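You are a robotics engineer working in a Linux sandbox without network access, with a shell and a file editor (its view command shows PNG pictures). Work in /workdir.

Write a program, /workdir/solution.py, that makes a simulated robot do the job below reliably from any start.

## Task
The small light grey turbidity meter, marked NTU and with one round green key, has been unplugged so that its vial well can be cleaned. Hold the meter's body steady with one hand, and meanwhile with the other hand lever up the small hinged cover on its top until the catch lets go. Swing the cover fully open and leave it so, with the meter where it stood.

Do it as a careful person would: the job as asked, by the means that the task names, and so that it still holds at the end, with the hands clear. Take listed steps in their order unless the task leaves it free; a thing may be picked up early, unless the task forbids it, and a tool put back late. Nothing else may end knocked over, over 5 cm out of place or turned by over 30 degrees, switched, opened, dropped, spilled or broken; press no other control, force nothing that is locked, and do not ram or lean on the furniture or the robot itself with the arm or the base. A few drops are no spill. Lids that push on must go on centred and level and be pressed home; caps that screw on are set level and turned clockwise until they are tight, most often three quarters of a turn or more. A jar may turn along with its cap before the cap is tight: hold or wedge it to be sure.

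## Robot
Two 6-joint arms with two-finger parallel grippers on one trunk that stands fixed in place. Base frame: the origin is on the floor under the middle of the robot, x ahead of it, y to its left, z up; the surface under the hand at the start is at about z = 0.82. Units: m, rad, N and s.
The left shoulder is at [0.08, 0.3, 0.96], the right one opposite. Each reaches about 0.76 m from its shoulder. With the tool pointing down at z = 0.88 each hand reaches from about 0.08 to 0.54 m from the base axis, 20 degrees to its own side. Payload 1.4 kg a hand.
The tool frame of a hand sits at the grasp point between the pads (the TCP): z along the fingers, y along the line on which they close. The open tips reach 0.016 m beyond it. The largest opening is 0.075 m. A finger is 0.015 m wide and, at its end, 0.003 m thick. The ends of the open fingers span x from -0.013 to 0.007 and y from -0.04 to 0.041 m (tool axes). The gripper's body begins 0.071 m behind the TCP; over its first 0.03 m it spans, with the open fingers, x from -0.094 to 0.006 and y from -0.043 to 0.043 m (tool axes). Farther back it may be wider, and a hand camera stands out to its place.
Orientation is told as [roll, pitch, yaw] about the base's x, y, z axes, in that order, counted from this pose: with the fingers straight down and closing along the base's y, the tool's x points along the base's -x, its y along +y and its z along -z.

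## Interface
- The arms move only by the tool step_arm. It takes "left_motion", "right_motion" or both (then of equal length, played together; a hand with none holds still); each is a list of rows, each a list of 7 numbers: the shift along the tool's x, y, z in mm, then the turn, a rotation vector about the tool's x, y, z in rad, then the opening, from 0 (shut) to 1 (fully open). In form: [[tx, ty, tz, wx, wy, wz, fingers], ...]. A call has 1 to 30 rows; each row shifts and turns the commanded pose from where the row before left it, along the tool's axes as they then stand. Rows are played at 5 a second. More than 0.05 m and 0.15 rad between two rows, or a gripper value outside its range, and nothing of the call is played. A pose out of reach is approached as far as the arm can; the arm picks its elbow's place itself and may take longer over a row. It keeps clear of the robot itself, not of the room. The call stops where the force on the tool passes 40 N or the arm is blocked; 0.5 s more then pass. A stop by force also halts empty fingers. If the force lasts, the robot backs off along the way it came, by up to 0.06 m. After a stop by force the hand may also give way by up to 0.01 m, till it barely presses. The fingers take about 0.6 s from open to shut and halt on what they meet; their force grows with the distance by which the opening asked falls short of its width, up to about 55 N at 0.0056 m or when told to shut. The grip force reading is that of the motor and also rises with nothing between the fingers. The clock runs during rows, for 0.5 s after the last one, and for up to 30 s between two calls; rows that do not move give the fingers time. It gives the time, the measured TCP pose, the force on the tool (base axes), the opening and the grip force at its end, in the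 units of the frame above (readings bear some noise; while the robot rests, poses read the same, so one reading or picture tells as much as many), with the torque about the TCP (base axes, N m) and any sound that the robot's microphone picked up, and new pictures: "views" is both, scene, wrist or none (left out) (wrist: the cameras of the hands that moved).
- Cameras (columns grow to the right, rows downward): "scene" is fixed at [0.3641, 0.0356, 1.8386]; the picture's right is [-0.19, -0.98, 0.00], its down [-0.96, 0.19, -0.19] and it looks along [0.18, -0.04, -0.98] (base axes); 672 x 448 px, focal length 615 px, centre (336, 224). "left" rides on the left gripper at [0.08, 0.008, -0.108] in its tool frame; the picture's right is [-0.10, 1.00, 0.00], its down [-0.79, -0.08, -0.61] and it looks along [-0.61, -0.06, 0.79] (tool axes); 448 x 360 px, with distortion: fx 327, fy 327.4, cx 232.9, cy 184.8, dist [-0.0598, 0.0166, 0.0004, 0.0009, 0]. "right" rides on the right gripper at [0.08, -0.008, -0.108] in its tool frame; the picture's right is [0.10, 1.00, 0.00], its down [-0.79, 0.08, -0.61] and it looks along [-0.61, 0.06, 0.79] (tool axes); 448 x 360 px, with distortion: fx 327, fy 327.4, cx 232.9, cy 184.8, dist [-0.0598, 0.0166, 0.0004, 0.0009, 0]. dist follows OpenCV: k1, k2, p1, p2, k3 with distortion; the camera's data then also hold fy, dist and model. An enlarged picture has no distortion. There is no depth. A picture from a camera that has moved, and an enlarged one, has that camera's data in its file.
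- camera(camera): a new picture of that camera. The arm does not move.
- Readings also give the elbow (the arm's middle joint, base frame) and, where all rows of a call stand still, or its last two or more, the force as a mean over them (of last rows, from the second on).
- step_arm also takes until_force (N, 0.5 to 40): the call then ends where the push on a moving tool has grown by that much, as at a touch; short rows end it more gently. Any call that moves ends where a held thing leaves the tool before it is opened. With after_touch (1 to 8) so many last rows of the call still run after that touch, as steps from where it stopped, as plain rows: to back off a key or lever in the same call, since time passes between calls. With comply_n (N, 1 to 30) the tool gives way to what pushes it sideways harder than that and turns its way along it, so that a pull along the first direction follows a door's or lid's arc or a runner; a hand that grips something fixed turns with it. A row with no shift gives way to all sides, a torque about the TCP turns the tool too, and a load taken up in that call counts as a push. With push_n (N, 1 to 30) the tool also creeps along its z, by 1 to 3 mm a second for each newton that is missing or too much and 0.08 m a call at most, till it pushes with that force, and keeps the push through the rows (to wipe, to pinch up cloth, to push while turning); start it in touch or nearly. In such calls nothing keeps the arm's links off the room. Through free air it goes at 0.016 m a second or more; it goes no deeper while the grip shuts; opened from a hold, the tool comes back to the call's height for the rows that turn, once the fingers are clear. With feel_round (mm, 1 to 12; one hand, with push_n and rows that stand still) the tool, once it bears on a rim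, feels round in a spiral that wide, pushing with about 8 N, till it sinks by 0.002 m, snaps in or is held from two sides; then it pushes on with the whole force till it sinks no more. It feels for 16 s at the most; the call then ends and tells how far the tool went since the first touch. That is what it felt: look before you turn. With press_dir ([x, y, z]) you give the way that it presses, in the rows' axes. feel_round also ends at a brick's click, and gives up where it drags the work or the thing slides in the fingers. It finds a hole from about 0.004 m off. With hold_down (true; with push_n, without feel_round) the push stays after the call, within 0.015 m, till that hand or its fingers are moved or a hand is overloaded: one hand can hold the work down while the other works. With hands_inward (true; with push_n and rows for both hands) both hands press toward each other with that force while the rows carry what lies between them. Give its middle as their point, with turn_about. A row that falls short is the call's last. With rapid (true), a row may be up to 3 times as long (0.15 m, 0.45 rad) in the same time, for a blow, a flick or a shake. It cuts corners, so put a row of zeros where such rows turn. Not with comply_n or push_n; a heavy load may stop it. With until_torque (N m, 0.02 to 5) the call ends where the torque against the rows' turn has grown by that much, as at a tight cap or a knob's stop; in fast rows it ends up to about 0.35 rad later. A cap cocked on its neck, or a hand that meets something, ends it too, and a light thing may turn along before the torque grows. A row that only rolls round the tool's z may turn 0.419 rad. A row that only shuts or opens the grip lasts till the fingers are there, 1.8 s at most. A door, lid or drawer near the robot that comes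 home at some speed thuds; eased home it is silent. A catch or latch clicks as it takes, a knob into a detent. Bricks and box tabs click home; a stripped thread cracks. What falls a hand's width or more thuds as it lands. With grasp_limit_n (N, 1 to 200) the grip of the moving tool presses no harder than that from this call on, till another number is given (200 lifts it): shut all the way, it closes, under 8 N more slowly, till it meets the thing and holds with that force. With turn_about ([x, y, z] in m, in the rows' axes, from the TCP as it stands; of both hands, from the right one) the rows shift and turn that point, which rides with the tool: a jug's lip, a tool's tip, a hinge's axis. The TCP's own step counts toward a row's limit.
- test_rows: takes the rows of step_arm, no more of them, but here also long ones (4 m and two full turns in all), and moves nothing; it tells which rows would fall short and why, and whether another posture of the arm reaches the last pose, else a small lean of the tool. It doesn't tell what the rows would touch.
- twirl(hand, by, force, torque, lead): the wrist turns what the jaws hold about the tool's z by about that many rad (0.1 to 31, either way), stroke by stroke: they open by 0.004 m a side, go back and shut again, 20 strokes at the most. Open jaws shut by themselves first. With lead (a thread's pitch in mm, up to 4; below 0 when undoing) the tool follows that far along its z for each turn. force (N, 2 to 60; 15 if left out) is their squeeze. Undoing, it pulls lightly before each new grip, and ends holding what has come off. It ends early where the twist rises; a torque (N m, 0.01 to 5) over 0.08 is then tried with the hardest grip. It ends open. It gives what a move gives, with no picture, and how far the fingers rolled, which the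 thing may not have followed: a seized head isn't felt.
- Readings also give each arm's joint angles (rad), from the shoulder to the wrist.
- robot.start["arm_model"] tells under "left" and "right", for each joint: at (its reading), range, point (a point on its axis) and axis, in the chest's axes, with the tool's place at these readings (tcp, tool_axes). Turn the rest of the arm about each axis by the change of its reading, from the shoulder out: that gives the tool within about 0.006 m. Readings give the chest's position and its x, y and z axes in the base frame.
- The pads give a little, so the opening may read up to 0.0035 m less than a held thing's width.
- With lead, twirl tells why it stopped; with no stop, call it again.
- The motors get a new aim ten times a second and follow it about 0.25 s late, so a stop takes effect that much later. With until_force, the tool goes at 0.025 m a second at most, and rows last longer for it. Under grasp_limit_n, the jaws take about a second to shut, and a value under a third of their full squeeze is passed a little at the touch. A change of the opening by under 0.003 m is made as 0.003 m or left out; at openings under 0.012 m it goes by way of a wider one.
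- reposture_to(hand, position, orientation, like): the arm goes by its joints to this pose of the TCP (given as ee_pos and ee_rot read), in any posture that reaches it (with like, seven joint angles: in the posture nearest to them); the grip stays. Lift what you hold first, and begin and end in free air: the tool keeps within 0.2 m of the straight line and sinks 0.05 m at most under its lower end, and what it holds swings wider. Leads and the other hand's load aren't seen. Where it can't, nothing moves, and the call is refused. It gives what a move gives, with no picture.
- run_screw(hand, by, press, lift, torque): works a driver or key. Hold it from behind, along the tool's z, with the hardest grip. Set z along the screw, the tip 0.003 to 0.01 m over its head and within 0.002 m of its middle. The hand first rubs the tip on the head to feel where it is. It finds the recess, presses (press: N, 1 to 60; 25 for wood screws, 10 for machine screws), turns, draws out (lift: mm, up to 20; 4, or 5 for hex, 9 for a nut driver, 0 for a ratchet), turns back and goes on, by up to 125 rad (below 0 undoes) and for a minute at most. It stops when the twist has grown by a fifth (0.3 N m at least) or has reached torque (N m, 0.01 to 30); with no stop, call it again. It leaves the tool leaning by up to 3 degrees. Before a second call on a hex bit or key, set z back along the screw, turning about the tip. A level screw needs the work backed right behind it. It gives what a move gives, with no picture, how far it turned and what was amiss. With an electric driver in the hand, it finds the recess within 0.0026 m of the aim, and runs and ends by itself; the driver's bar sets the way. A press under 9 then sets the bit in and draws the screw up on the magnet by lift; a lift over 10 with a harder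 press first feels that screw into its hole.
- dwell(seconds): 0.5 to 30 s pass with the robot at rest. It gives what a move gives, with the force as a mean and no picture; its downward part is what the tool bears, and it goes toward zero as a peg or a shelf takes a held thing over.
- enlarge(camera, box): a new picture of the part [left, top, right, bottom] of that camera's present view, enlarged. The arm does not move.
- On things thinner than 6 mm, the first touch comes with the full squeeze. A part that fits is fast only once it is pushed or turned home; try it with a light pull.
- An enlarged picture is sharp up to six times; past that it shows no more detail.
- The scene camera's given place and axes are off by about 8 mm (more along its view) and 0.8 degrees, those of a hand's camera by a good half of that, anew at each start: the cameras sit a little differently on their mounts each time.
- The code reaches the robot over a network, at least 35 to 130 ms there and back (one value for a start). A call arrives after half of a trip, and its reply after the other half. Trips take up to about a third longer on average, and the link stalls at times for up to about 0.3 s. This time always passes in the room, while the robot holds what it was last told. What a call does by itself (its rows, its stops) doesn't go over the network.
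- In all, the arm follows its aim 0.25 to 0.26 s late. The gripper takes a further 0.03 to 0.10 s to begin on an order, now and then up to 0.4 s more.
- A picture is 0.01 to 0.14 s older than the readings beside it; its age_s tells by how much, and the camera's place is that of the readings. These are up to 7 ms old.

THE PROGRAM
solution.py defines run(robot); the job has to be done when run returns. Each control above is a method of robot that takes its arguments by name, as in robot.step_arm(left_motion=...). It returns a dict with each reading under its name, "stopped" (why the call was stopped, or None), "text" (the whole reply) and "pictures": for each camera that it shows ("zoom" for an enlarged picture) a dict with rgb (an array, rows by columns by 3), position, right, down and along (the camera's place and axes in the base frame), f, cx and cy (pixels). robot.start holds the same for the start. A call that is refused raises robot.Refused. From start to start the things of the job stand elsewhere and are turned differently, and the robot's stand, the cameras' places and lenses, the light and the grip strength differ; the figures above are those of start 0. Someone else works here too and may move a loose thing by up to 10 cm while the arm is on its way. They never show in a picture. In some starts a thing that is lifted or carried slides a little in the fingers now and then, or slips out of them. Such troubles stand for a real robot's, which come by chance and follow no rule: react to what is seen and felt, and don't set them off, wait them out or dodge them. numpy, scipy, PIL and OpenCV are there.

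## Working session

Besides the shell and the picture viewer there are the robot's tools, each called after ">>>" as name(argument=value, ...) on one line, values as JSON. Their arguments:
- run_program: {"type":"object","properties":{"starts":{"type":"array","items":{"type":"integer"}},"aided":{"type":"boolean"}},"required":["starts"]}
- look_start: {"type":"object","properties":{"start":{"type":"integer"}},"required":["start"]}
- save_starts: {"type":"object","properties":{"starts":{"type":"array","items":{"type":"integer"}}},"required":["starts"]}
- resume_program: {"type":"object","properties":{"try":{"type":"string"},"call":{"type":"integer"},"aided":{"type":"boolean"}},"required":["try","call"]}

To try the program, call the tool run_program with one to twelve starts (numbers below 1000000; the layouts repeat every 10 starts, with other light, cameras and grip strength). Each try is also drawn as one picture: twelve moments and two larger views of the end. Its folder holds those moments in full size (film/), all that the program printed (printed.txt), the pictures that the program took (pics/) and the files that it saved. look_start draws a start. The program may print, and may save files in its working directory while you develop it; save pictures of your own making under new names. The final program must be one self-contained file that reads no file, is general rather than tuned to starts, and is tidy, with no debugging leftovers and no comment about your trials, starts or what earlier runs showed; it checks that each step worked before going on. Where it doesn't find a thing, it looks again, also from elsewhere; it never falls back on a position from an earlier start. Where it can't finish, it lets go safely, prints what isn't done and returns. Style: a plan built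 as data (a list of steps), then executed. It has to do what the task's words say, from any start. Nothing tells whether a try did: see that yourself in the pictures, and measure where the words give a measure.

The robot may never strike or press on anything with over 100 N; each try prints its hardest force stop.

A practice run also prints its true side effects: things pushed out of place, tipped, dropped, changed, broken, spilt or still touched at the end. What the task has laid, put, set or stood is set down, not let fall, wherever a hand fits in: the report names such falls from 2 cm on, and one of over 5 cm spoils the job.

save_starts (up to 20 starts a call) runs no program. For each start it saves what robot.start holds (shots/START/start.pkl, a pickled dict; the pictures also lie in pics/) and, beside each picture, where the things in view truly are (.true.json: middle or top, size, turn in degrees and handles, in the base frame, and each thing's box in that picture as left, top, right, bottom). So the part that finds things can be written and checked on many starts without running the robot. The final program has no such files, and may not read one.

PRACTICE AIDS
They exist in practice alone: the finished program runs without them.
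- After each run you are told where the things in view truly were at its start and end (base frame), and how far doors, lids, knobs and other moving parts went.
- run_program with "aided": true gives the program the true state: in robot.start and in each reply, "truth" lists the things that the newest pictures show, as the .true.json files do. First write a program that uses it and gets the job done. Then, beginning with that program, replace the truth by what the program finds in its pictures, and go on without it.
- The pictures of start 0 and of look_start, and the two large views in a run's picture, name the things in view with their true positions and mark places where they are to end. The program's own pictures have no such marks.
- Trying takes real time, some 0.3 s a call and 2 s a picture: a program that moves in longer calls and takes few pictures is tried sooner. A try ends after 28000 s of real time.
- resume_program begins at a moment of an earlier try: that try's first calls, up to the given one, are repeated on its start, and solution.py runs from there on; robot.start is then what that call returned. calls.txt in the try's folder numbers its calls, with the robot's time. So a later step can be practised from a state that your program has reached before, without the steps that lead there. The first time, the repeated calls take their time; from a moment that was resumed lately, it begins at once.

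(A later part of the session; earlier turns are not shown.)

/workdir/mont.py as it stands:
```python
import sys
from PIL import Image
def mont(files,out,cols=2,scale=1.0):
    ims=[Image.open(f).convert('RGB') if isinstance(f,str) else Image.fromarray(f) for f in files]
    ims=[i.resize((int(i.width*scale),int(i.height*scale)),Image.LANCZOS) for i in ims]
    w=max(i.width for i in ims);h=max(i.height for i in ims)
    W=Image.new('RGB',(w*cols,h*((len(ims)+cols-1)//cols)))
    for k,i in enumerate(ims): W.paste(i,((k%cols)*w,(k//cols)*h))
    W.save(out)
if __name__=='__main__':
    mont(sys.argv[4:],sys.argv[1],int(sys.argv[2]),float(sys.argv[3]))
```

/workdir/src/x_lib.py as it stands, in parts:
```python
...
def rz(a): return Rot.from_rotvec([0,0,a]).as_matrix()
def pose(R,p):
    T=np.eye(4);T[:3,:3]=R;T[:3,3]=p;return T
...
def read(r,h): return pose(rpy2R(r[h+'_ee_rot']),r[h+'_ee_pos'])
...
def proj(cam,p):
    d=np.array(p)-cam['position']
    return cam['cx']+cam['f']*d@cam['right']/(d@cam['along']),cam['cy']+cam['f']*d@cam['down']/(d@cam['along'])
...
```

View /tmp/a.png

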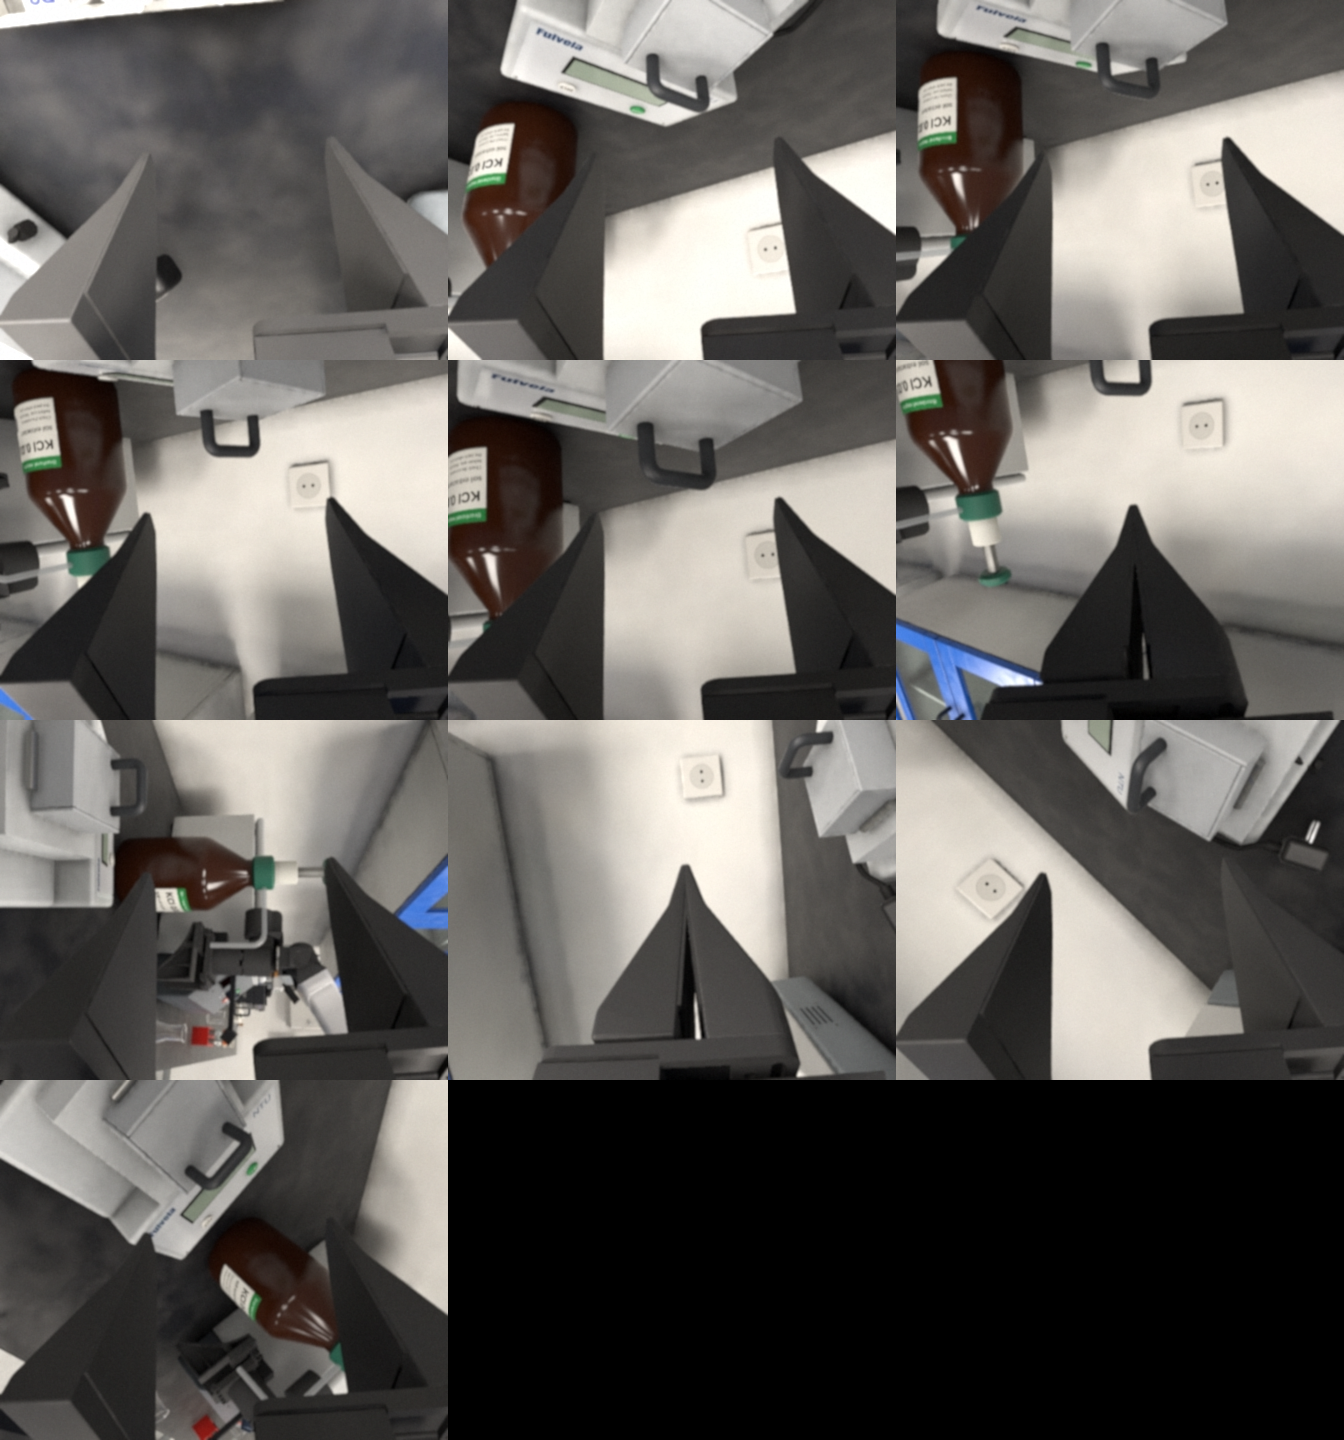

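View /tmp/b.png

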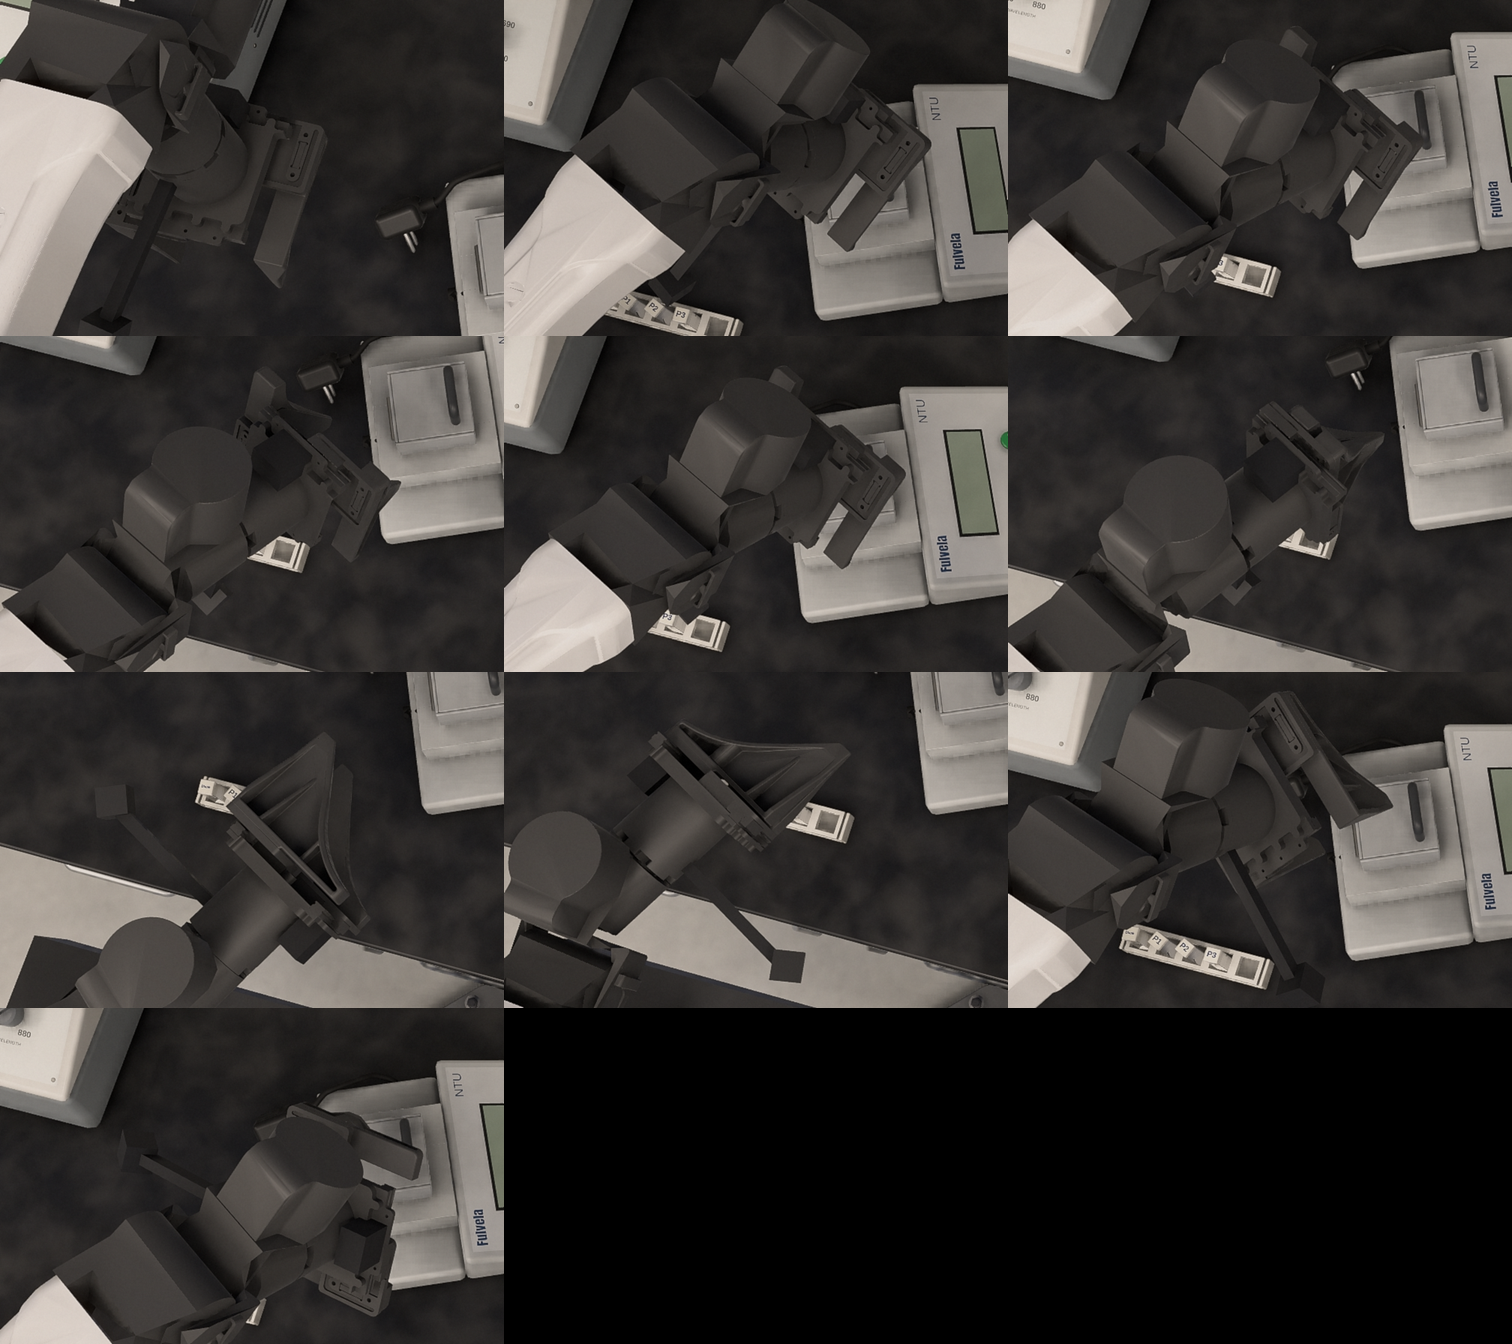

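```bash
cd /workdir; cat > /tmp/crop.py <<'E'
from PIL import Image,ImageDraw
import sys
def grid(f,box,s,step=20):
    im=Image.open(f).convert('RGB').crop(box);im=im.resize((im.width*s,im.height*s),Image.BICUBIC);d=ImageDraw.Draw(im)
    for x in range((box[0]//step+1)*step,box[2],step): d.line([((x+.5-box[0])*s,0),((x+.5-box[0])*s,6)],fill='red');d.text(((x-box[0])*s-6,8),str(x),fill='red')
    for y in range((box[1]//step+1)*step,box[3],step): d.line([(0,(y+.5-box[1])*s),(6,(y+.5-box[1])*s)],fill='red');d.text((8,(y-box[1])*s-4),str(y),fill='red')
    return im
E
cat > /tmp/geo.py <<'E'
exec(open('src/x_lib.py').read())
from scipy.optimize import least_squares
import cv2
def cam(f):
    c=json.load(open(f));return {k:(np.array(v) if isinstance(v,list) else v) for k,v in c.items()}
def pr(c,M,P,d):
    R=np.array([c['right'],c['down'],c['along']]);X=(M[:3,:3]@np.array(P).T).T+M[:3,3]
    X=(Rot.from_rotvec(d[:3]).as_matrix()@R@(X-c['position']-d[3:]).T).T
    return np.c_[c['cx']+c['f']*X[:,0]/X[:,2],c['cy']+c['f']*X[:,1]/X[:,2]]
M4=pose(rz(np.radians(147)),[0.535,0.152,0.82]);M6=pose(rz(np.radians(-96)),[0.532,0.083,0.82])
P0=dict(dx=.055,dy0=-.068,dy1=-.032,z0=.0854,tx=.055,ty0=0.,ty1=.115,tz=.085,lx=.037,ly0=.02,ly1=.094,lz=.12,hx=.025,deck=.042)
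def pts(p):
    z=lambda y:p['z0']+0.35*y
    D={'key':(0.04,-.0925,.0555),'on':(-.04,-.0925,.0555)}
    for n,s in (('R',1),('L',-1)):
        D['df'+n]=(s*p['dx'],p['dy0'],z(p['dy0']));D['db'+n]=(s*p['dx'],p['dy1'],z(p['dy1']))
        D['tf'+n]=(s*p['tx'],p['ty0'],p['tz']);D['tb'+n]=(s*p['tx'],p['ty1'],p['tz']);D['tbb'+n]=(s*p['tx'],p['ty1'],p['deck'])
        D['lf'+n]=(s*p['lx'],p['ly0'],p['lz']);D['lb'+n]=(s*p['lx'],p['ly1'],p['lz'])
        D['lfb'+n]=(s*p['lx'],p['ly0'],p['tz']);D['lbb'+n]=(s*p['lx'],p['ly1'],p['tz'])
        D['foot'+n]=(s*p['hx'],.04,p['lz'])
    D['bar']=(0,.04,.146);D['piv']=(0,.097,.089)
    return D
obs=[('runs/003_start4/pics/001_zoom.json',M4,0,dict(key=(244,176.5),on=(312.5,111.5),dfL=(345,117),dbL=(374,138),dbR=(285,224),dfR=(254,202),tfR=(314,254),tbR=(414,342),tbL=(508,244),tfL=(408,161))),
('runs/003_start4/pics/002_zoom.json',M4,0,dict(key=(30,101),dfR=(51,158),dbR=(118,206),dbL=(318,14),tfR=(183,260),tfL=(391,57),tbL=(613,241),lfR=(252,217),lbR=(404,338),lbL=(536,206),lfL=(390,86),lbbR=(404,372),footR=(311,216),footL=(392,137),bar=(344,140),piv=(479,309))),
('runs/003_start6/pics/001_zoom.json',M6,1,dict(key=(464,231),on=(412,324),dfR=(442,198),dbR=(400,171),dbL=(330,292),dfL=(374,319),tfR=(358,143),tbR=(236,78),tbL=(158,198),tfL=(283,272))),
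('runs/003_start6/pics/002_zoom.json',M6,1,dict(dbR=(640,250),tfR=(551,188),tbR=(282,44),tbL=(109,306),lbR=(286,81),lfR=(464,180),lfL=(360,358),lbL=(175,253),lfbL=(365,377),footR=(405,194),footL=(340,298),bar=(364,220)))]
K=list(P0)
def res(x):
    p=dict(zip(K,x));D=pts(p);r=[]
    for f,M,i,o in obs:
        d=x[len(K)+6*i:len(K)+6*i+6]
        r.append((pr(cam(f),M,[D[k] for k in o],d)-np.array(list(o.values()))-.5).ravel()/1.5)
    d=x[len(K):].reshape(2,6)
    r.append((d/[.01,.01,.01,.006,.006,.01]).ravel());r.append((x[:len(K)]-list(P0.values()))/.02)
    return np.concatenate(r)
s=least_squares(res,np.r_[list(P0.values()),np.zeros(12)],loss='soft_l1',x_scale=.01)
print({k:round(v,4) for k,v in zip(K,s.x.tolist())},s.x[len(K):],np.abs(s.fun).max(),s.fun.std())
E
python3 /tmp/geo.py
```

```text
{'dx': 0.0521, 'dy0': -0.0669, 'dy1': -0.0298, 'z0': 0.0847, 'tx': 0.0538, 'ty0': 0.0061, 'ty1': 0.1138, 'tz': 0.0835, 'lx': 0.0336, 'ly0': 0.0257, 'ly1': 0.0943, 'lz': 0.1174, 'hx': 0.0202, 'deck': 0.042} [-0.0015  0.0145  0.0094 -0.004   0.0028 -0.0063  0.0076 -0.0032  0.0056  0.0006 -0.0032  0.0117] 3.7293312497986713 1.0808421392593877
```

```bash
cd /workdir; cat > /tmp/hand.py <<'E'
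exec(open('src/x_lib.py').read())
import cv2
from mont import mont
L=pickle.load(open('runs/004_start3/log.pkl','rb'))
out=[];last=None;zs=[]
for r in L:
    if 'left_ee_pos' in r: last=r
    if 'zoom' in r.get('pictures',{}): zs.append((last,r['pictures']['zoom']))
def rect(r,c,ax,plane,rng):
    T=read(r,'left');s=2400
    a=np.arange(rng[0],rng[1],1/s);b=np.arange(rng[2],rng[3],1/s);A,B=np.meshgrid(a,b)
    P=np.zeros(A.shape+(3,));P[...,ax[0]]=A;P[...,ax[1]]=B;P[...,3-sum(ax)]=plane
    d=P@T[:3,:3].T+T[:3,3]-c['position'];z=d@c['along']
    im=cv2.remap(c['rgb'],(c['cx']+c['f']*(d@c['right'])/z).astype('f'),(c['cy']+c['f']*(d@c['down'])/z).astype('f'),1)
    im=np.clip(im.astype(float)*2.6,0,255).astype('u1')
    for v in np.arange(-.3,.3,.02):
        cv2.line(im,(int((v-rng[0])*s),0),(int((v-rng[0])*s),6 if abs(v)>1e-6 else 999),(255,0,0));cv2.putText(im,'%d'%round(v*100),(int((v-rng[0])*s)-8,18),0,.4,(255,255,0))
        cv2.line(im,(0,int((v-rng[2])*s)),(6 if abs(v)>1e-6 else 999,int((v-rng[2])*s)),(255,0,0));cv2.putText(im,'%d'%round(v*100),(8,int((v-rng[2])*s)+4),0,.4,(255,255,0))
    return im
mont([rect(*zs[7],(2,0),0,(-.26,.04,-.13,.11)),rect(*zs[6],(2,0),0,(-.26,.04,-.13,.11)),rect(*zs[5],(2,1),-.044,(-.26,.04,-.12,.12)),rect(*zs[3],(2,1),-.044,(-.26,.04,-.12,.12))],'/tmp/a.png',2)
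E
PYTHONPATH=. python3 /tmp/hand.py
```

```text
Traceback (most recent call last):
  File "/tmp/hand.py", line 2, in <module>
    import cv2
ModuleNotFoundError: No module named 'cv2'
```

View /tmp/a.png

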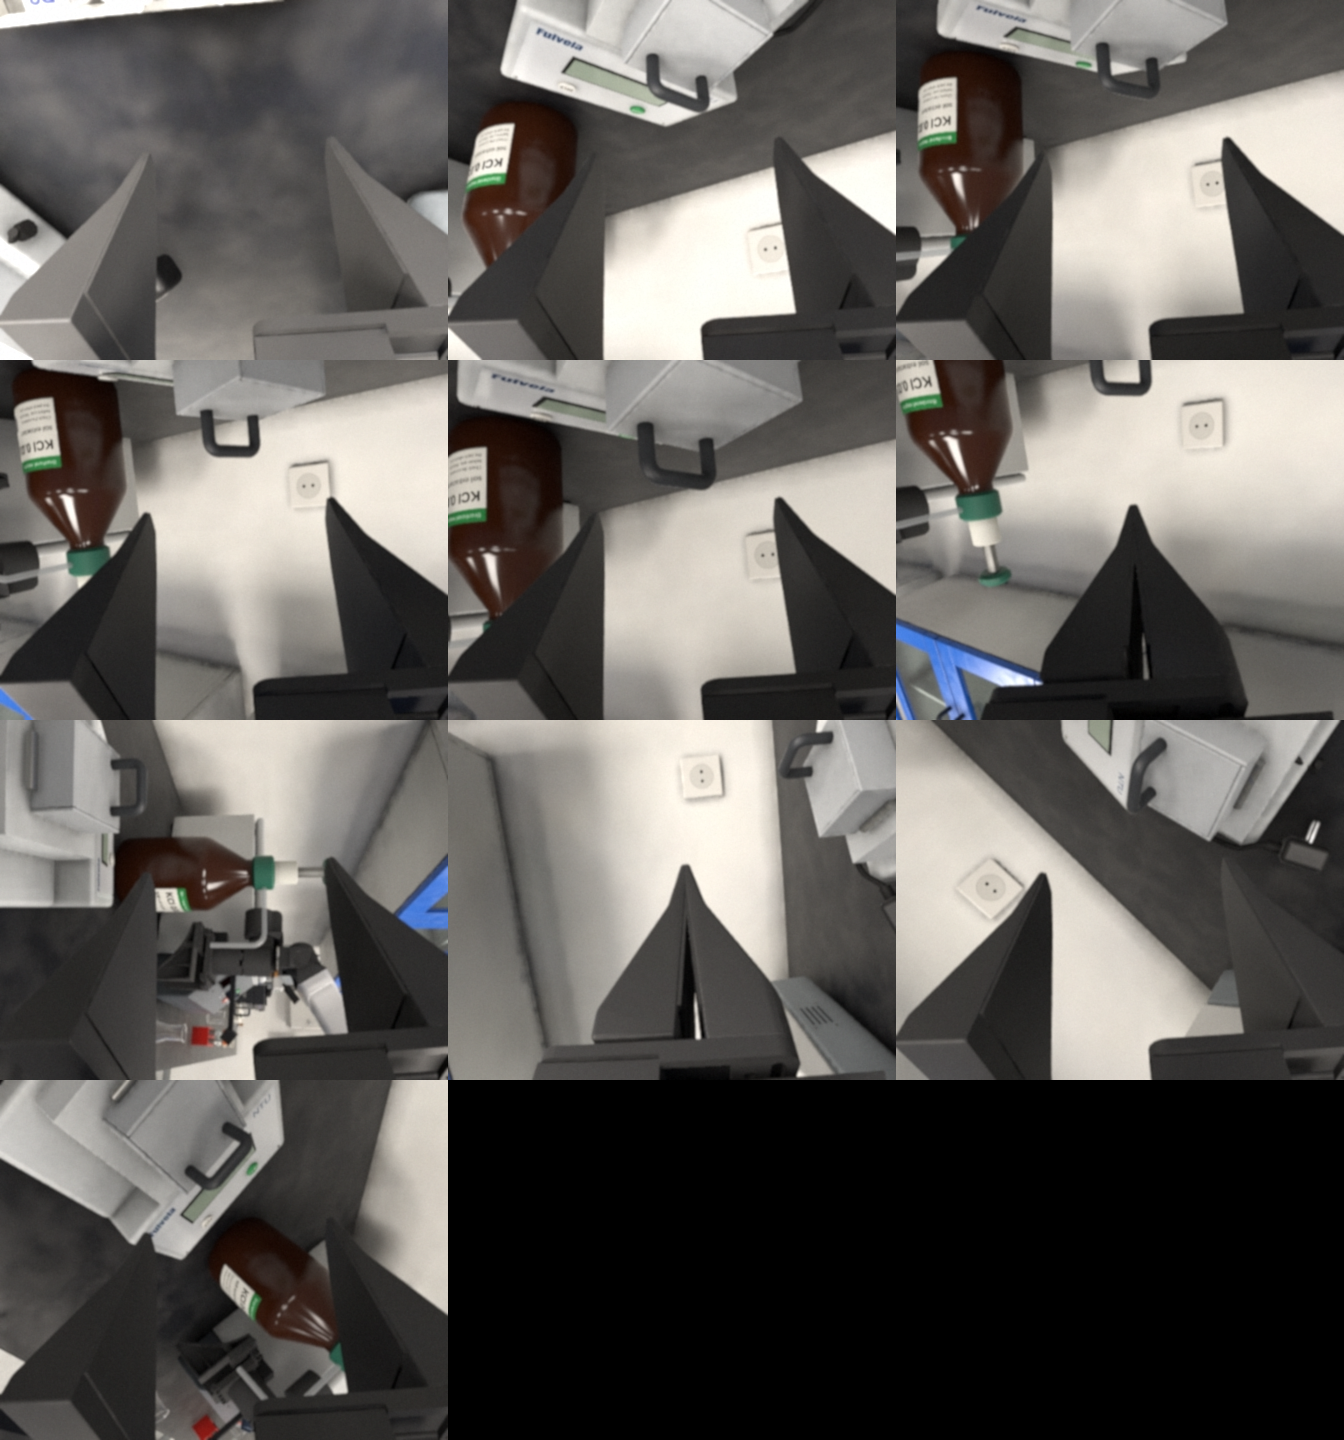

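```bash
cd /workdir; echo $PYTHONPATH; rm /tmp/a.png; PYTHONPATH=$PYTHONPATH:. python3 /tmp/hand.py
```

```text
(no output)
```

View /tmp/a.png

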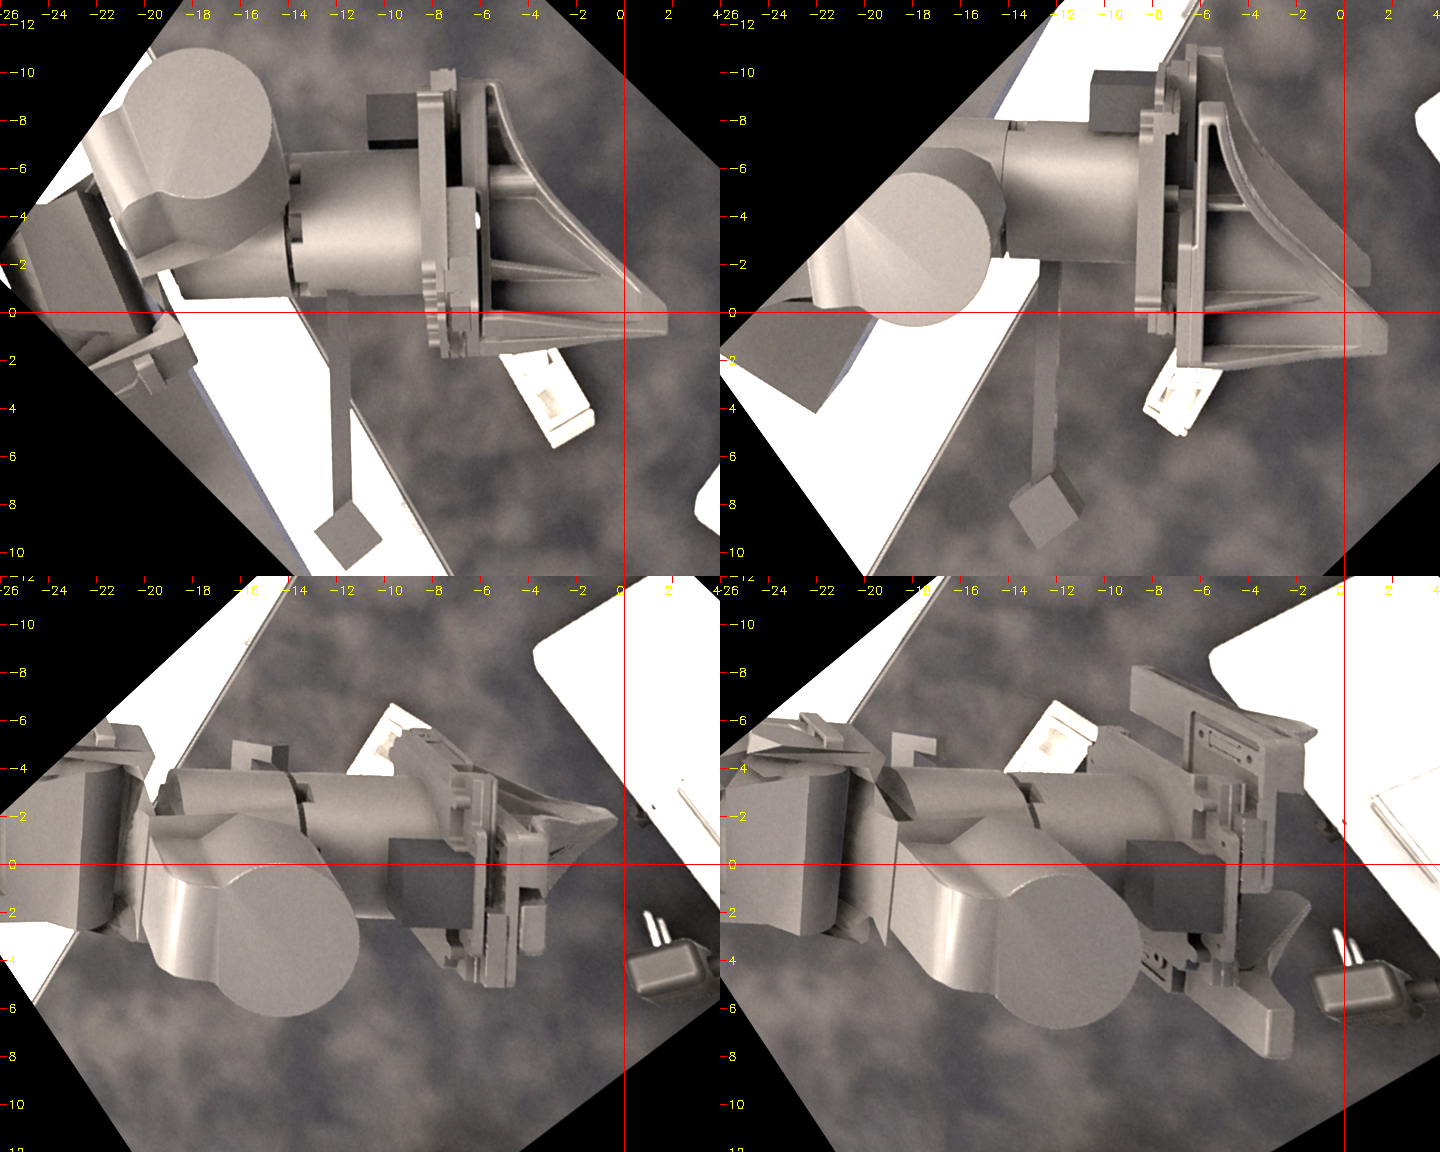

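```bash
cd /workdir
cat > /tmp/sp.py <<'E'
exec(open('src/x_lib.py').read())
import cv2
from mont import mont
out=[]
for i in (0,1,6,7,11,16,8,9,10,13,17,19):
    s=pickle.load(open(f'shots/{i}/start.pkl','rb'));c=s['pictures']['scene']
    t={x['name']:x for x in json.load(open(f'shots/{i}/pics/000_scene.true.json'))['things']}
    o=np.array(t['bottle-top dispenser']['centre'])+[.034,0,-.15]
    u,v=proj(c,o+[-.04,0,.18]);x0,y0=int(u-90),int(v-90)
    im=cv2.warpAffine(c['rgb'],np.array([[2,0,-2*x0],[0,2,-2*y0]],float),(360,360),flags=2);im=(255*(im/255.)**.7).astype('u1')
    def line(P,col=(255,0,255)):
        q=(np.array([proj(c,o+p) for p in P])-[x0,y0])*2
        cv2.polylines(im,[np.round(q*16).astype('i')],False,col,1,cv2.LINE_AA,4)
    a=np.linspace(0,6.3,30)
    for r,z in ((.066,0.01),(.066,.15),(.035,.245),(.03,.36)): line(np.c_[r*np.cos(a),r*np.sin(a),z+0*a])
    line(np.array([[0,0,.24],[-.13,0,.24],[-.13,0,.19]]),(255,255,0))
    out.append(im)
mont(out,'/tmp/a.png',4)
E
python3 /tmp/sp.py
```

```text
(no output)
```

View /tmp/a.png

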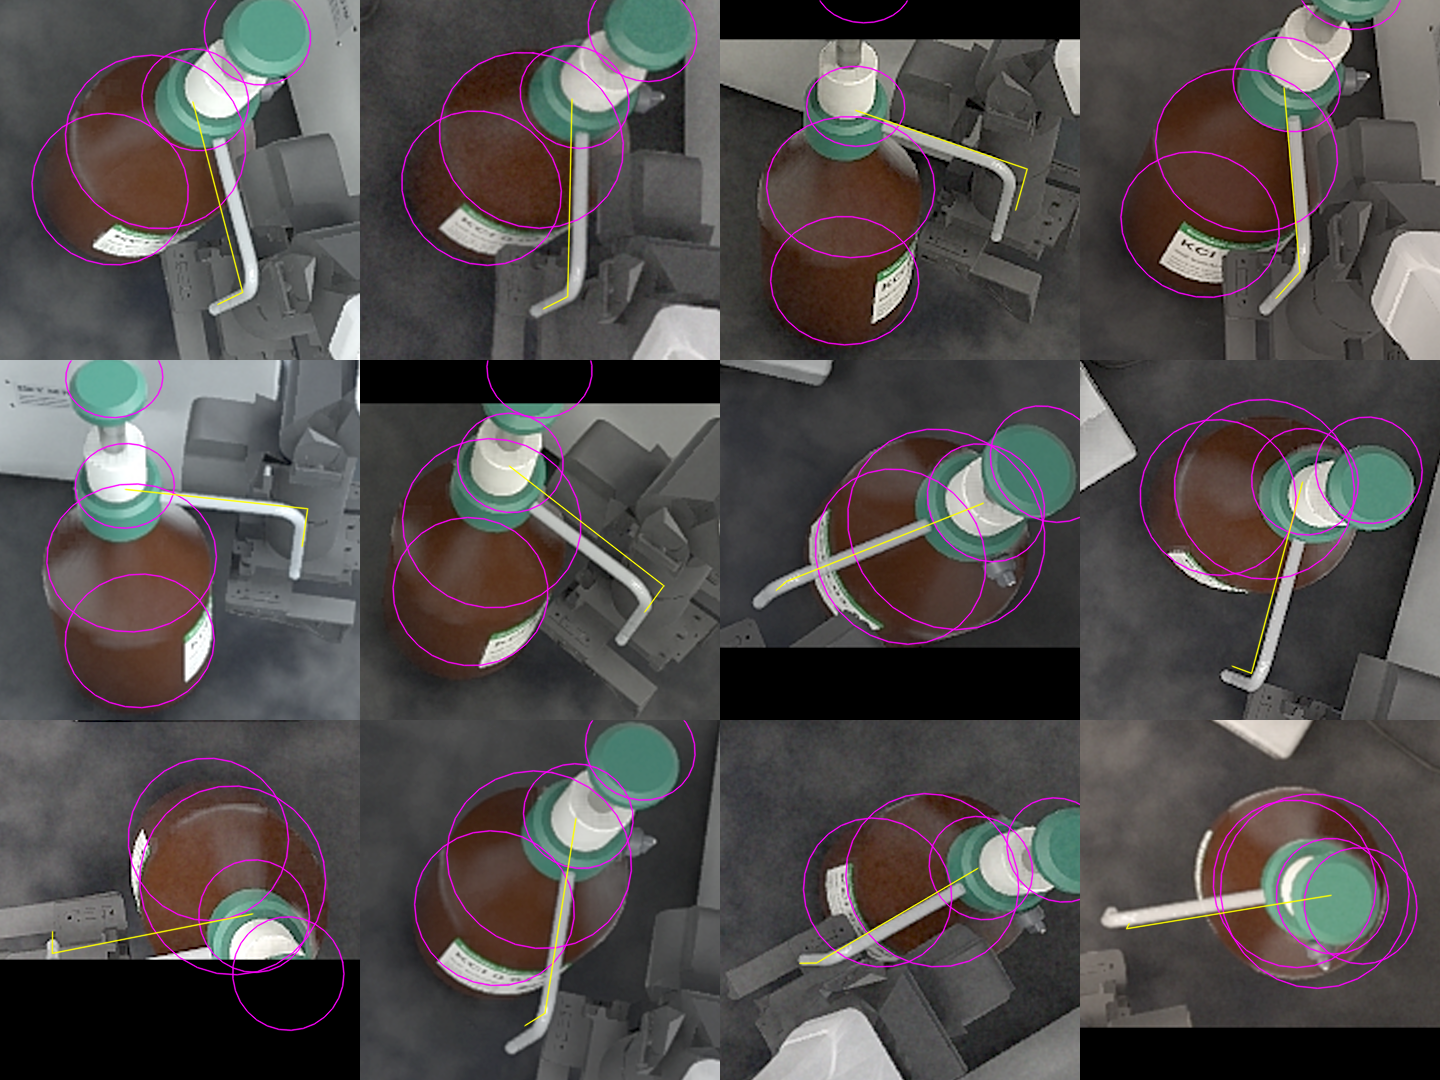

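```bash
cd /workdir
cat > src/a_core.py <<'E'
import numpy as np
import cv2
from scipy.spatial.transform import Rotation

BENCH_Z = 0.82
HANDS = ("left", "right")
FULL_OPENING = 0.075
POINTING_DOWN = np.diag([-1.0, 1.0, -1.0])


# ---------------------------------------------------------------- poses

def rot(axis, angle):
    """Rotation matrices about the x (0), y (1) or z (2) axis, for an array of angles."""
    angle = np.asarray(angle, float)
    i, j = (axis + 1) % 3, (axis + 2) % 3
    R = np.zeros(angle.shape + (3, 3))
    R[..., axis, axis] = 1
    R[..., i, i] = R[..., j, j] = np.cos(angle)
    R[..., j, i] = np.sin(angle)
    R[..., i, j] = -R[..., j, i]
    return R


def pose(R=np.eye(3), p=(0, 0, 0)):
    R, p = np.asarray(R, float), np.asarray(p, float)
    T = np.zeros(np.broadcast_shapes(R.shape[:-2], p.shape[:-1]) + (4, 4))
    T[..., :3, :3], T[..., :3, 3], T[..., 3, 3] = R, p, 1
    return T


def inverse(T):
    return np.linalg.inv(T)


def apply(T, points):
    return np.asarray(points) @ np.swapaxes(T[..., :3, :3], -1, -2) + T[..., None, :3, 3]


def shifted(T, shift):
    return pose(T[..., :3, :3], T[..., :3, 3] + shift)


def turn_between(A, B):
    """Rotation vector, in base axes, that takes the axes of A to those of B."""
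    return Rotation.from_matrix(B[:3, :3] @ A[:3, :3].T).as_rotvec()


def turn_matrix(vector):
    return Rotation.from_rotvec(vector).as_matrix()


def unit(v):
    return v / np.linalg.norm(v, axis=-1, keepdims=True)


# ---------------------------------------------------------------- the meter
# Meter frame: origin under its middle, x to the right of someone facing the keys, y to the rear.

PANEL_TOP, PANEL_SLOPE, DECK_Z = 0.085, 0.35, 0.042
PIVOT = np.array([0.0, 0.097, 0.089])
BAR = np.array([0.0, 0.040, 0.146])
BAR_HALF, BAR_RADIUS = 0.020, 0.0045
TOWER = np.array([[-0.054, 0.006, 0.0], [0.054, 0.114, 0.085]])
COVER = np.array([[-0.034, 0.026, 0.086], [0.034, 0.094, 0.118]])
DECK = np.array([[-0.1, 0.0, 0.0], [0.1, 0.125, DECK_Z]])
CONSOLE = np.array([[-0.1, -0.125, 0.0], [0.1, 0.004, PANEL_TOP]])
BOW = np.array([[-0.0245, 0.0355, 0.118], [0.0245, 0.0445, 0.1505]])
FULLY_OPEN = np.radians(90)


def on_panel(x, y, lift=0.0):
    return np.array([x, y, PANEL_TOP + PANEL_SLOPE * y + lift])


def cover_pose(angle):
    """Where the cover's points go, in the meter frame, when it is open by this angle."""
    R = rot(0, -np.asarray(angle))
    return pose(R, PIVOT - R @ PIVOT)


def box_distance(points, box):
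    d = np.maximum(box[0] - points, points - box[1])
    return np.linalg.norm(np.maximum(d, 0), axis=-1) + np.minimum(d.max(-1), 0)


def body_distance(points):
    slope = (points[..., 2] - PANEL_TOP - PANEL_SLOPE * points[..., 1]) / np.hypot(1, PANEL_SLOPE)
    console = np.maximum(box_distance(points, CONSOLE), slope)
    return np.minimum(console, np.minimum(box_distance(points, DECK), box_distance(points, TOWER)))


# ---------------------------------------------------------------- the arms

# Spheres (x, y, z, radius) in the tool frame; a finger's y is counted from its pad.
FINGER = np.array([
    [0.003, 0.002, 0.014, 0.002], [-0.007, 0.002, 0.014, 0.002],
    [0.003, 0.003, 0.000, 0.003], [-0.017, 0.003, 0.000, 0.003],
    [0.002, 0.005, -0.016, 0.006], [-0.013, 0.005, -0.016, 0.006], [-0.028, 0.005, -0.016, 0.006],
    [0.000, 0.009, -0.036, 0.010], [-0.022, 0.009, -0.036, 0.010], [-0.044, 0.008, -0.036, 0.009],
    [-0.002, 0.014, -0.058, 0.014], [-0.030, 0.014, -0.058, 0.014], [-0.058, 0.012, -0.058, 0.012],
    [-0.088, 0.010, -0.060, 0.010], [0.002, 0.036, -0.066, 0.009], [-0.088, 0.036, -0.066, 0.009]])
PALM = np.array(
    [[x, y, -0.079, 0.012] for x in (0.0, -0.044, -0.086) for y in (-0.034, 0.0, 0.034)]
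    + [[-0.044, 0, z, 0.031] for z in (-0.105, -0.135, -0.166)]
    + [[-0.083, 0, -0.098, 0.018]]
    + [[x, 0, -0.118, 0.010] for x in (0.005, 0.030, 0.055)] + [[0.088, 0, -0.118, 0.024]])
CAMERA_AT = np.array([0.08, 0.0, -0.108])
CAMERA_ALONG = np.array([-0.61, 0.0, 0.79])
LINK_RADII = np.array([0.036, 0.042, 0.038, 0.036, 0.036, 0.036, 0.045, 0.04, 0.04])
RADII = np.r_[FINGER[:, 3], FINGER[:, 3], PALM[:, 3], LINK_RADII]
NEAR_TIP = np.r_[FINGER[:, 2], FINGER[:, 2], PALM[:, 2], -np.ones(len(LINK_RADII))] > -0.02


class Arm:
    """Closed-form kinematics of one arm, with its measures taken from the robot's arm model."""

    def __init__(self, name, start):
        model = start["arm_model"][name]
        point = np.array(model["point"]) + start["chest position"]
        axis, at = np.array(model["axis"]), model["at"]
        wrist = point[6] + axis[6] * ((point[5] - point[6]) @ axis[6])
        upper, fore = point[3] - point[1], point[4] - point[3]
        self.name = name
        self.side = np.sign(axis[0][2])
        self.base = np.r_[point[0][:2], point[1][2]]
        self.shoulder = np.linalg.norm(point[1] - self.base)
        self.upper, self.fore = np.linalg.norm(upper), np.linalg.norm(fore)
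        self.knuckle = np.linalg.norm(wrist - point[4])
        self.crook = at[3] - np.arccos(unit(upper) @ unit(fore))
        self.wrist = np.array(model["tool_axes"]) @ (wrist - model["tcp"] - start["chest position"])
        self.range = np.delete(np.array(model["range"]), 2, axis=0)

    def joints(self, T):
        """Joint angles for tool poses, and how far (rad) each posture stays from the arm's limits."""
        R = T[..., :3, :3]
        w = T[..., :3, 3] + R @ self.wrist - self.base
        heading = np.arctan2(w[..., 1], w[..., 0])
        M = rot(2, -heading) @ R @ POINTING_DOWN
        pitch = np.arctan2(M[..., 0, 2], M[..., 2, 2]) + np.pi
        yaw = -np.arcsin(np.clip(M[..., 1, 2], -1, 1))
        roll = np.arctan2(M[..., 1, 0], M[..., 1, 1])
        out = np.hypot(w[..., 0], w[..., 1]) - self.shoulder - self.knuckle * np.sin(pitch)
        up = w[..., 2] - self.knuckle * np.cos(pitch)
        cosine = (out ** 2 + up ** 2 - self.upper ** 2 - self.fore ** 2) / (2 * self.upper * self.fore)
        bend = np.arccos(np.clip(cosine, -1, 1))
        lean = np.arctan2(out, up) - np.arctan2(self.fore * np.sin(bend), self.upper + self.fore * np.cos(bend))
        q = np.stack([self.side * heading, lean, bend + self.crook, pitch - lean - bend - self.crook,
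                      np.pi / 2 - self.side * yaw, -self.side * roll], -1)
        spare = np.minimum(q - self.range[:, 0], self.range[:, 1] - q).min(-1)
        stretch = np.where(cosine < 1, bend, 1 - cosine) - 0.25
        return q, np.minimum(spare, np.minimum(stretch, 1.3 - np.abs(yaw)))

    def chain(self, q):
        """Tool poses for joint angles, and the centres of the spheres that cover the links."""
        H = rot(2, self.side * q[..., 0])

        def along(angle):
            return H[..., 0] * np.sin(angle)[..., None] + H[..., 2] * np.cos(angle)[..., None]

        pitch = q[..., 1] + q[..., 2] + q[..., 3]
        shoulder = self.base + self.shoulder * H[..., 0]
        elbow = shoulder + self.upper * along(q[..., 1])
        knuckle = elbow + self.fore * along(q[..., 1] + q[..., 2] - self.crook)
        wrist = knuckle + self.knuckle * along(pitch)
        R = (H @ rot(1, pitch - np.pi) @ rot(0, -self.side * (q[..., 4] - np.pi / 2))
             @ rot(2, -self.side * q[..., 5]) @ POINTING_DOWN)
        links = [wrist + 0.05 * along(pitch - np.pi / 2)]
        links += [knuckle + k * (elbow - knuckle) for k in np.linspace(0, 1, 6)]
        links += [elbow + k * (shoulder - elbow) for k in (0.3, 0.6)]
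        return pose(R, wrist - R @ self.wrist), np.stack(links, -2)

    def spheres(self, q, opening):
        T, links = self.chain(q)
        finger = FINGER[:, :3] + [0, opening / 2, 0]
        hand = apply(T, np.r_[finger, finger * [1, -1, 1], PALM[:, :3]])
        return np.concatenate([hand, links], -2)
E
cat > /tmp/feas.py <<'E'
exec(open('src/a_core.py').read())
import pickle,json
np.set_printoptions(precision=3,suppress=True,linewidth=200)
def grip_pose(th,phi,psi,flip,depth=0.006):
    bar=apply(cover_pose(th),BAR[None])[...,0,:]
    R=rot(0,-phi)@rot(1,psi)@rot(2,flip*np.pi)@POINTING_DOWN
    return pose(R,bar-R@np.array([-0.005,0,depth]))
TH=np.radians(np.arange(0,91,10));PH=np.radians(np.arange(-80,131,10));PS=np.radians(np.arange(-80,81,10))
for i in range(10):
    s=pickle.load(open(f'shots/{i}/start.pkl','rb'))
    t={x['name']:x for x in json.load(open(f'shots/{i}/pics/000_scene.true.json'))['things']}['turbidity meter']
    M=pose(rot(2,np.radians(t['yaw'])),[*t['centre'][:2],.82])
    for h in HANDS:
        a=Arm(h,s)
        fl,ps,th,ph=np.meshgrid([0,1],PS,TH,PH,indexing='ij')
        G=grip_pose(th,ph,ps,fl);q,sp=a.joints(M@G)
        P=apply(inverse(M),a.spheres(q,0.02))
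        d=np.minimum(body_distance(P),box_distance(apply(inverse(cover_pose(th)),P),COVER));d=np.minimum(d,P[...,2])-RADII
        ok=(sp>0.12)&((d-np.where(NEAR_TIP,0.004,0.015)).min(-1)>0)
        cost=np.where(ok[:,:,0],np.abs(PH),np.inf);res=[]
        for k in range(1,len(TH)):
            prev=np.minimum(cost,np.concatenate([np.full((2,len(PS),1),np.inf),cost[...,:-1]],-1))
            prev=np.minimum(prev,np.concatenate([cost[...,1:],np.full((2,len(PS),1),np.inf)],-1))
            cost=np.where(ok[:,:,k],np.maximum(prev,np.abs(PH-TH[k])),np.inf)
            if np.isfinite(cost).any():
                j=np.unravel_index(cost.argmin(),cost.shape);res.append('%d:(f%d psi%d d%d)'%(k*10,j[0],round(np.degrees(PS[j[1]])),round(np.degrees(cost.min()))))
        print(i,h,res[2:3],res[-3:])
E
time python3 /tmp/feas.py
```

```text
0 left ['30:(f0 psi-80 d0)'] ['70:(f0 psi-80 d0)', '80:(f0 psi-80 d0)', '90:(f0 psi-80 d0)']
0 right ['30:(f0 psi-80 d0)'] ['20:(f0 psi-80 d0)', '30:(f0 psi-80 d0)', '40:(f0 psi-80 d20)']
1 left ['30:(f0 psi-70 d40)'] ['20:(f0 psi-70 d30)', '30:(f0 psi-70 d40)', '40:(f1 psi-30 d70)']
1 right ['30:(f0 psi30 d60)'] ['30:(f0 psi30 d60)', '40:(f0 psi10 d80)', '50:(f0 psi10 d90)']
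2 left ['30:(f0 psi-70 d30)'] ['30:(f0 psi-70 d30)', '40:(f1 psi-50 d50)', '50:(f0 psi-30 d80)']
2 right ['30:(f1 psi70 d20)'] ['30:(f1 psi70 d20)', '40:(f1 psi70 d30)', '50:(f1 psi40 d70)']
3 left ['30:(f0 psi-80 d0)'] ['70:(f0 psi-80 d0)', '80:(f0 psi-80 d0)', '90:(f0 psi-10 d10)']
3 right ['30:(f0 psi-80 d0)'] ['70:(f0 psi-80 d0)', '80:(f0 psi-80 d0)', '90:(f0 psi-80 d0)']
4 left ['30:(f1 psi20 d0)'] ['70:(f1 psi40 d0)', '80:(f1 psi50 d0)', '90:(f1 psi50 d0)']
4 right ['30:(f1 psi40 d30)'] ['70:(f1 psi40 d30)', '80:(f1 psi40 d30)', '90:(f1 psi40 d30)']
5 left ['30:(f1 psi60 d0)'] ['50:(f1 psi70 d20)', '60:(f1 psi70 d30)', '70:(f1 psi70 d40)']
5 right ['30:(f1 psi40 d0)'] ['70:(f1 psi40 d0)', '80:(f1 psi40 d0)', '90:(f1 psi40 d0)']
6 left ['30:(f0 psi-50 d60)'] ['30:(f0 psi-50 d60)', '40:(f0 psi-40 d70)', '50:(f0 psi-20 d90)']
6 right ['30:(f1 psi50 d60)'] ['10:(f1 psi80 d0)', '20:(f1 psi80 d0)', '30:(f1 psi50 d60)']
7 left ['30:(f0 psi-20 d20)'] ['70:(f0 psi-20 d20)', '80:(f0 psi-20 d20)', '90:(f0 psi-20 d20)']
7 right ['30:(f0 psi-80 d0)'] ['70:(f0 psi-80 d0)', '80:(f0 psi-80 d0)', '90:(f0 psi-80 d0)']
8 left ['30:(f1 psi40 d0)'] ['70:(f1 psi40 d0)', '80:(f1 psi40 d0)', '90:(f1 psi40 d0)']
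8 right ['30:(f0 psi-10 d50)'] ['70:(f0 psi-10 d50)', '80:(f0 psi-10 d50)', '90:(f0 psi-10 d50)']
9 left ['30:(f0 psi10 d80)'] ['10:(f0 psi-20 d60)', '20:(f0 psi-10 d70)', '30:(f0 psi10 d80)']
9 right ['30:(f1 psi70 d0)'] ['50:(f1 psi80 d0)', '60:(f1 psi80 d0)', '70:(f1 psi80 d10)']
real	0m5.236s
user	0m4.817s
sys	0m0.505s
```

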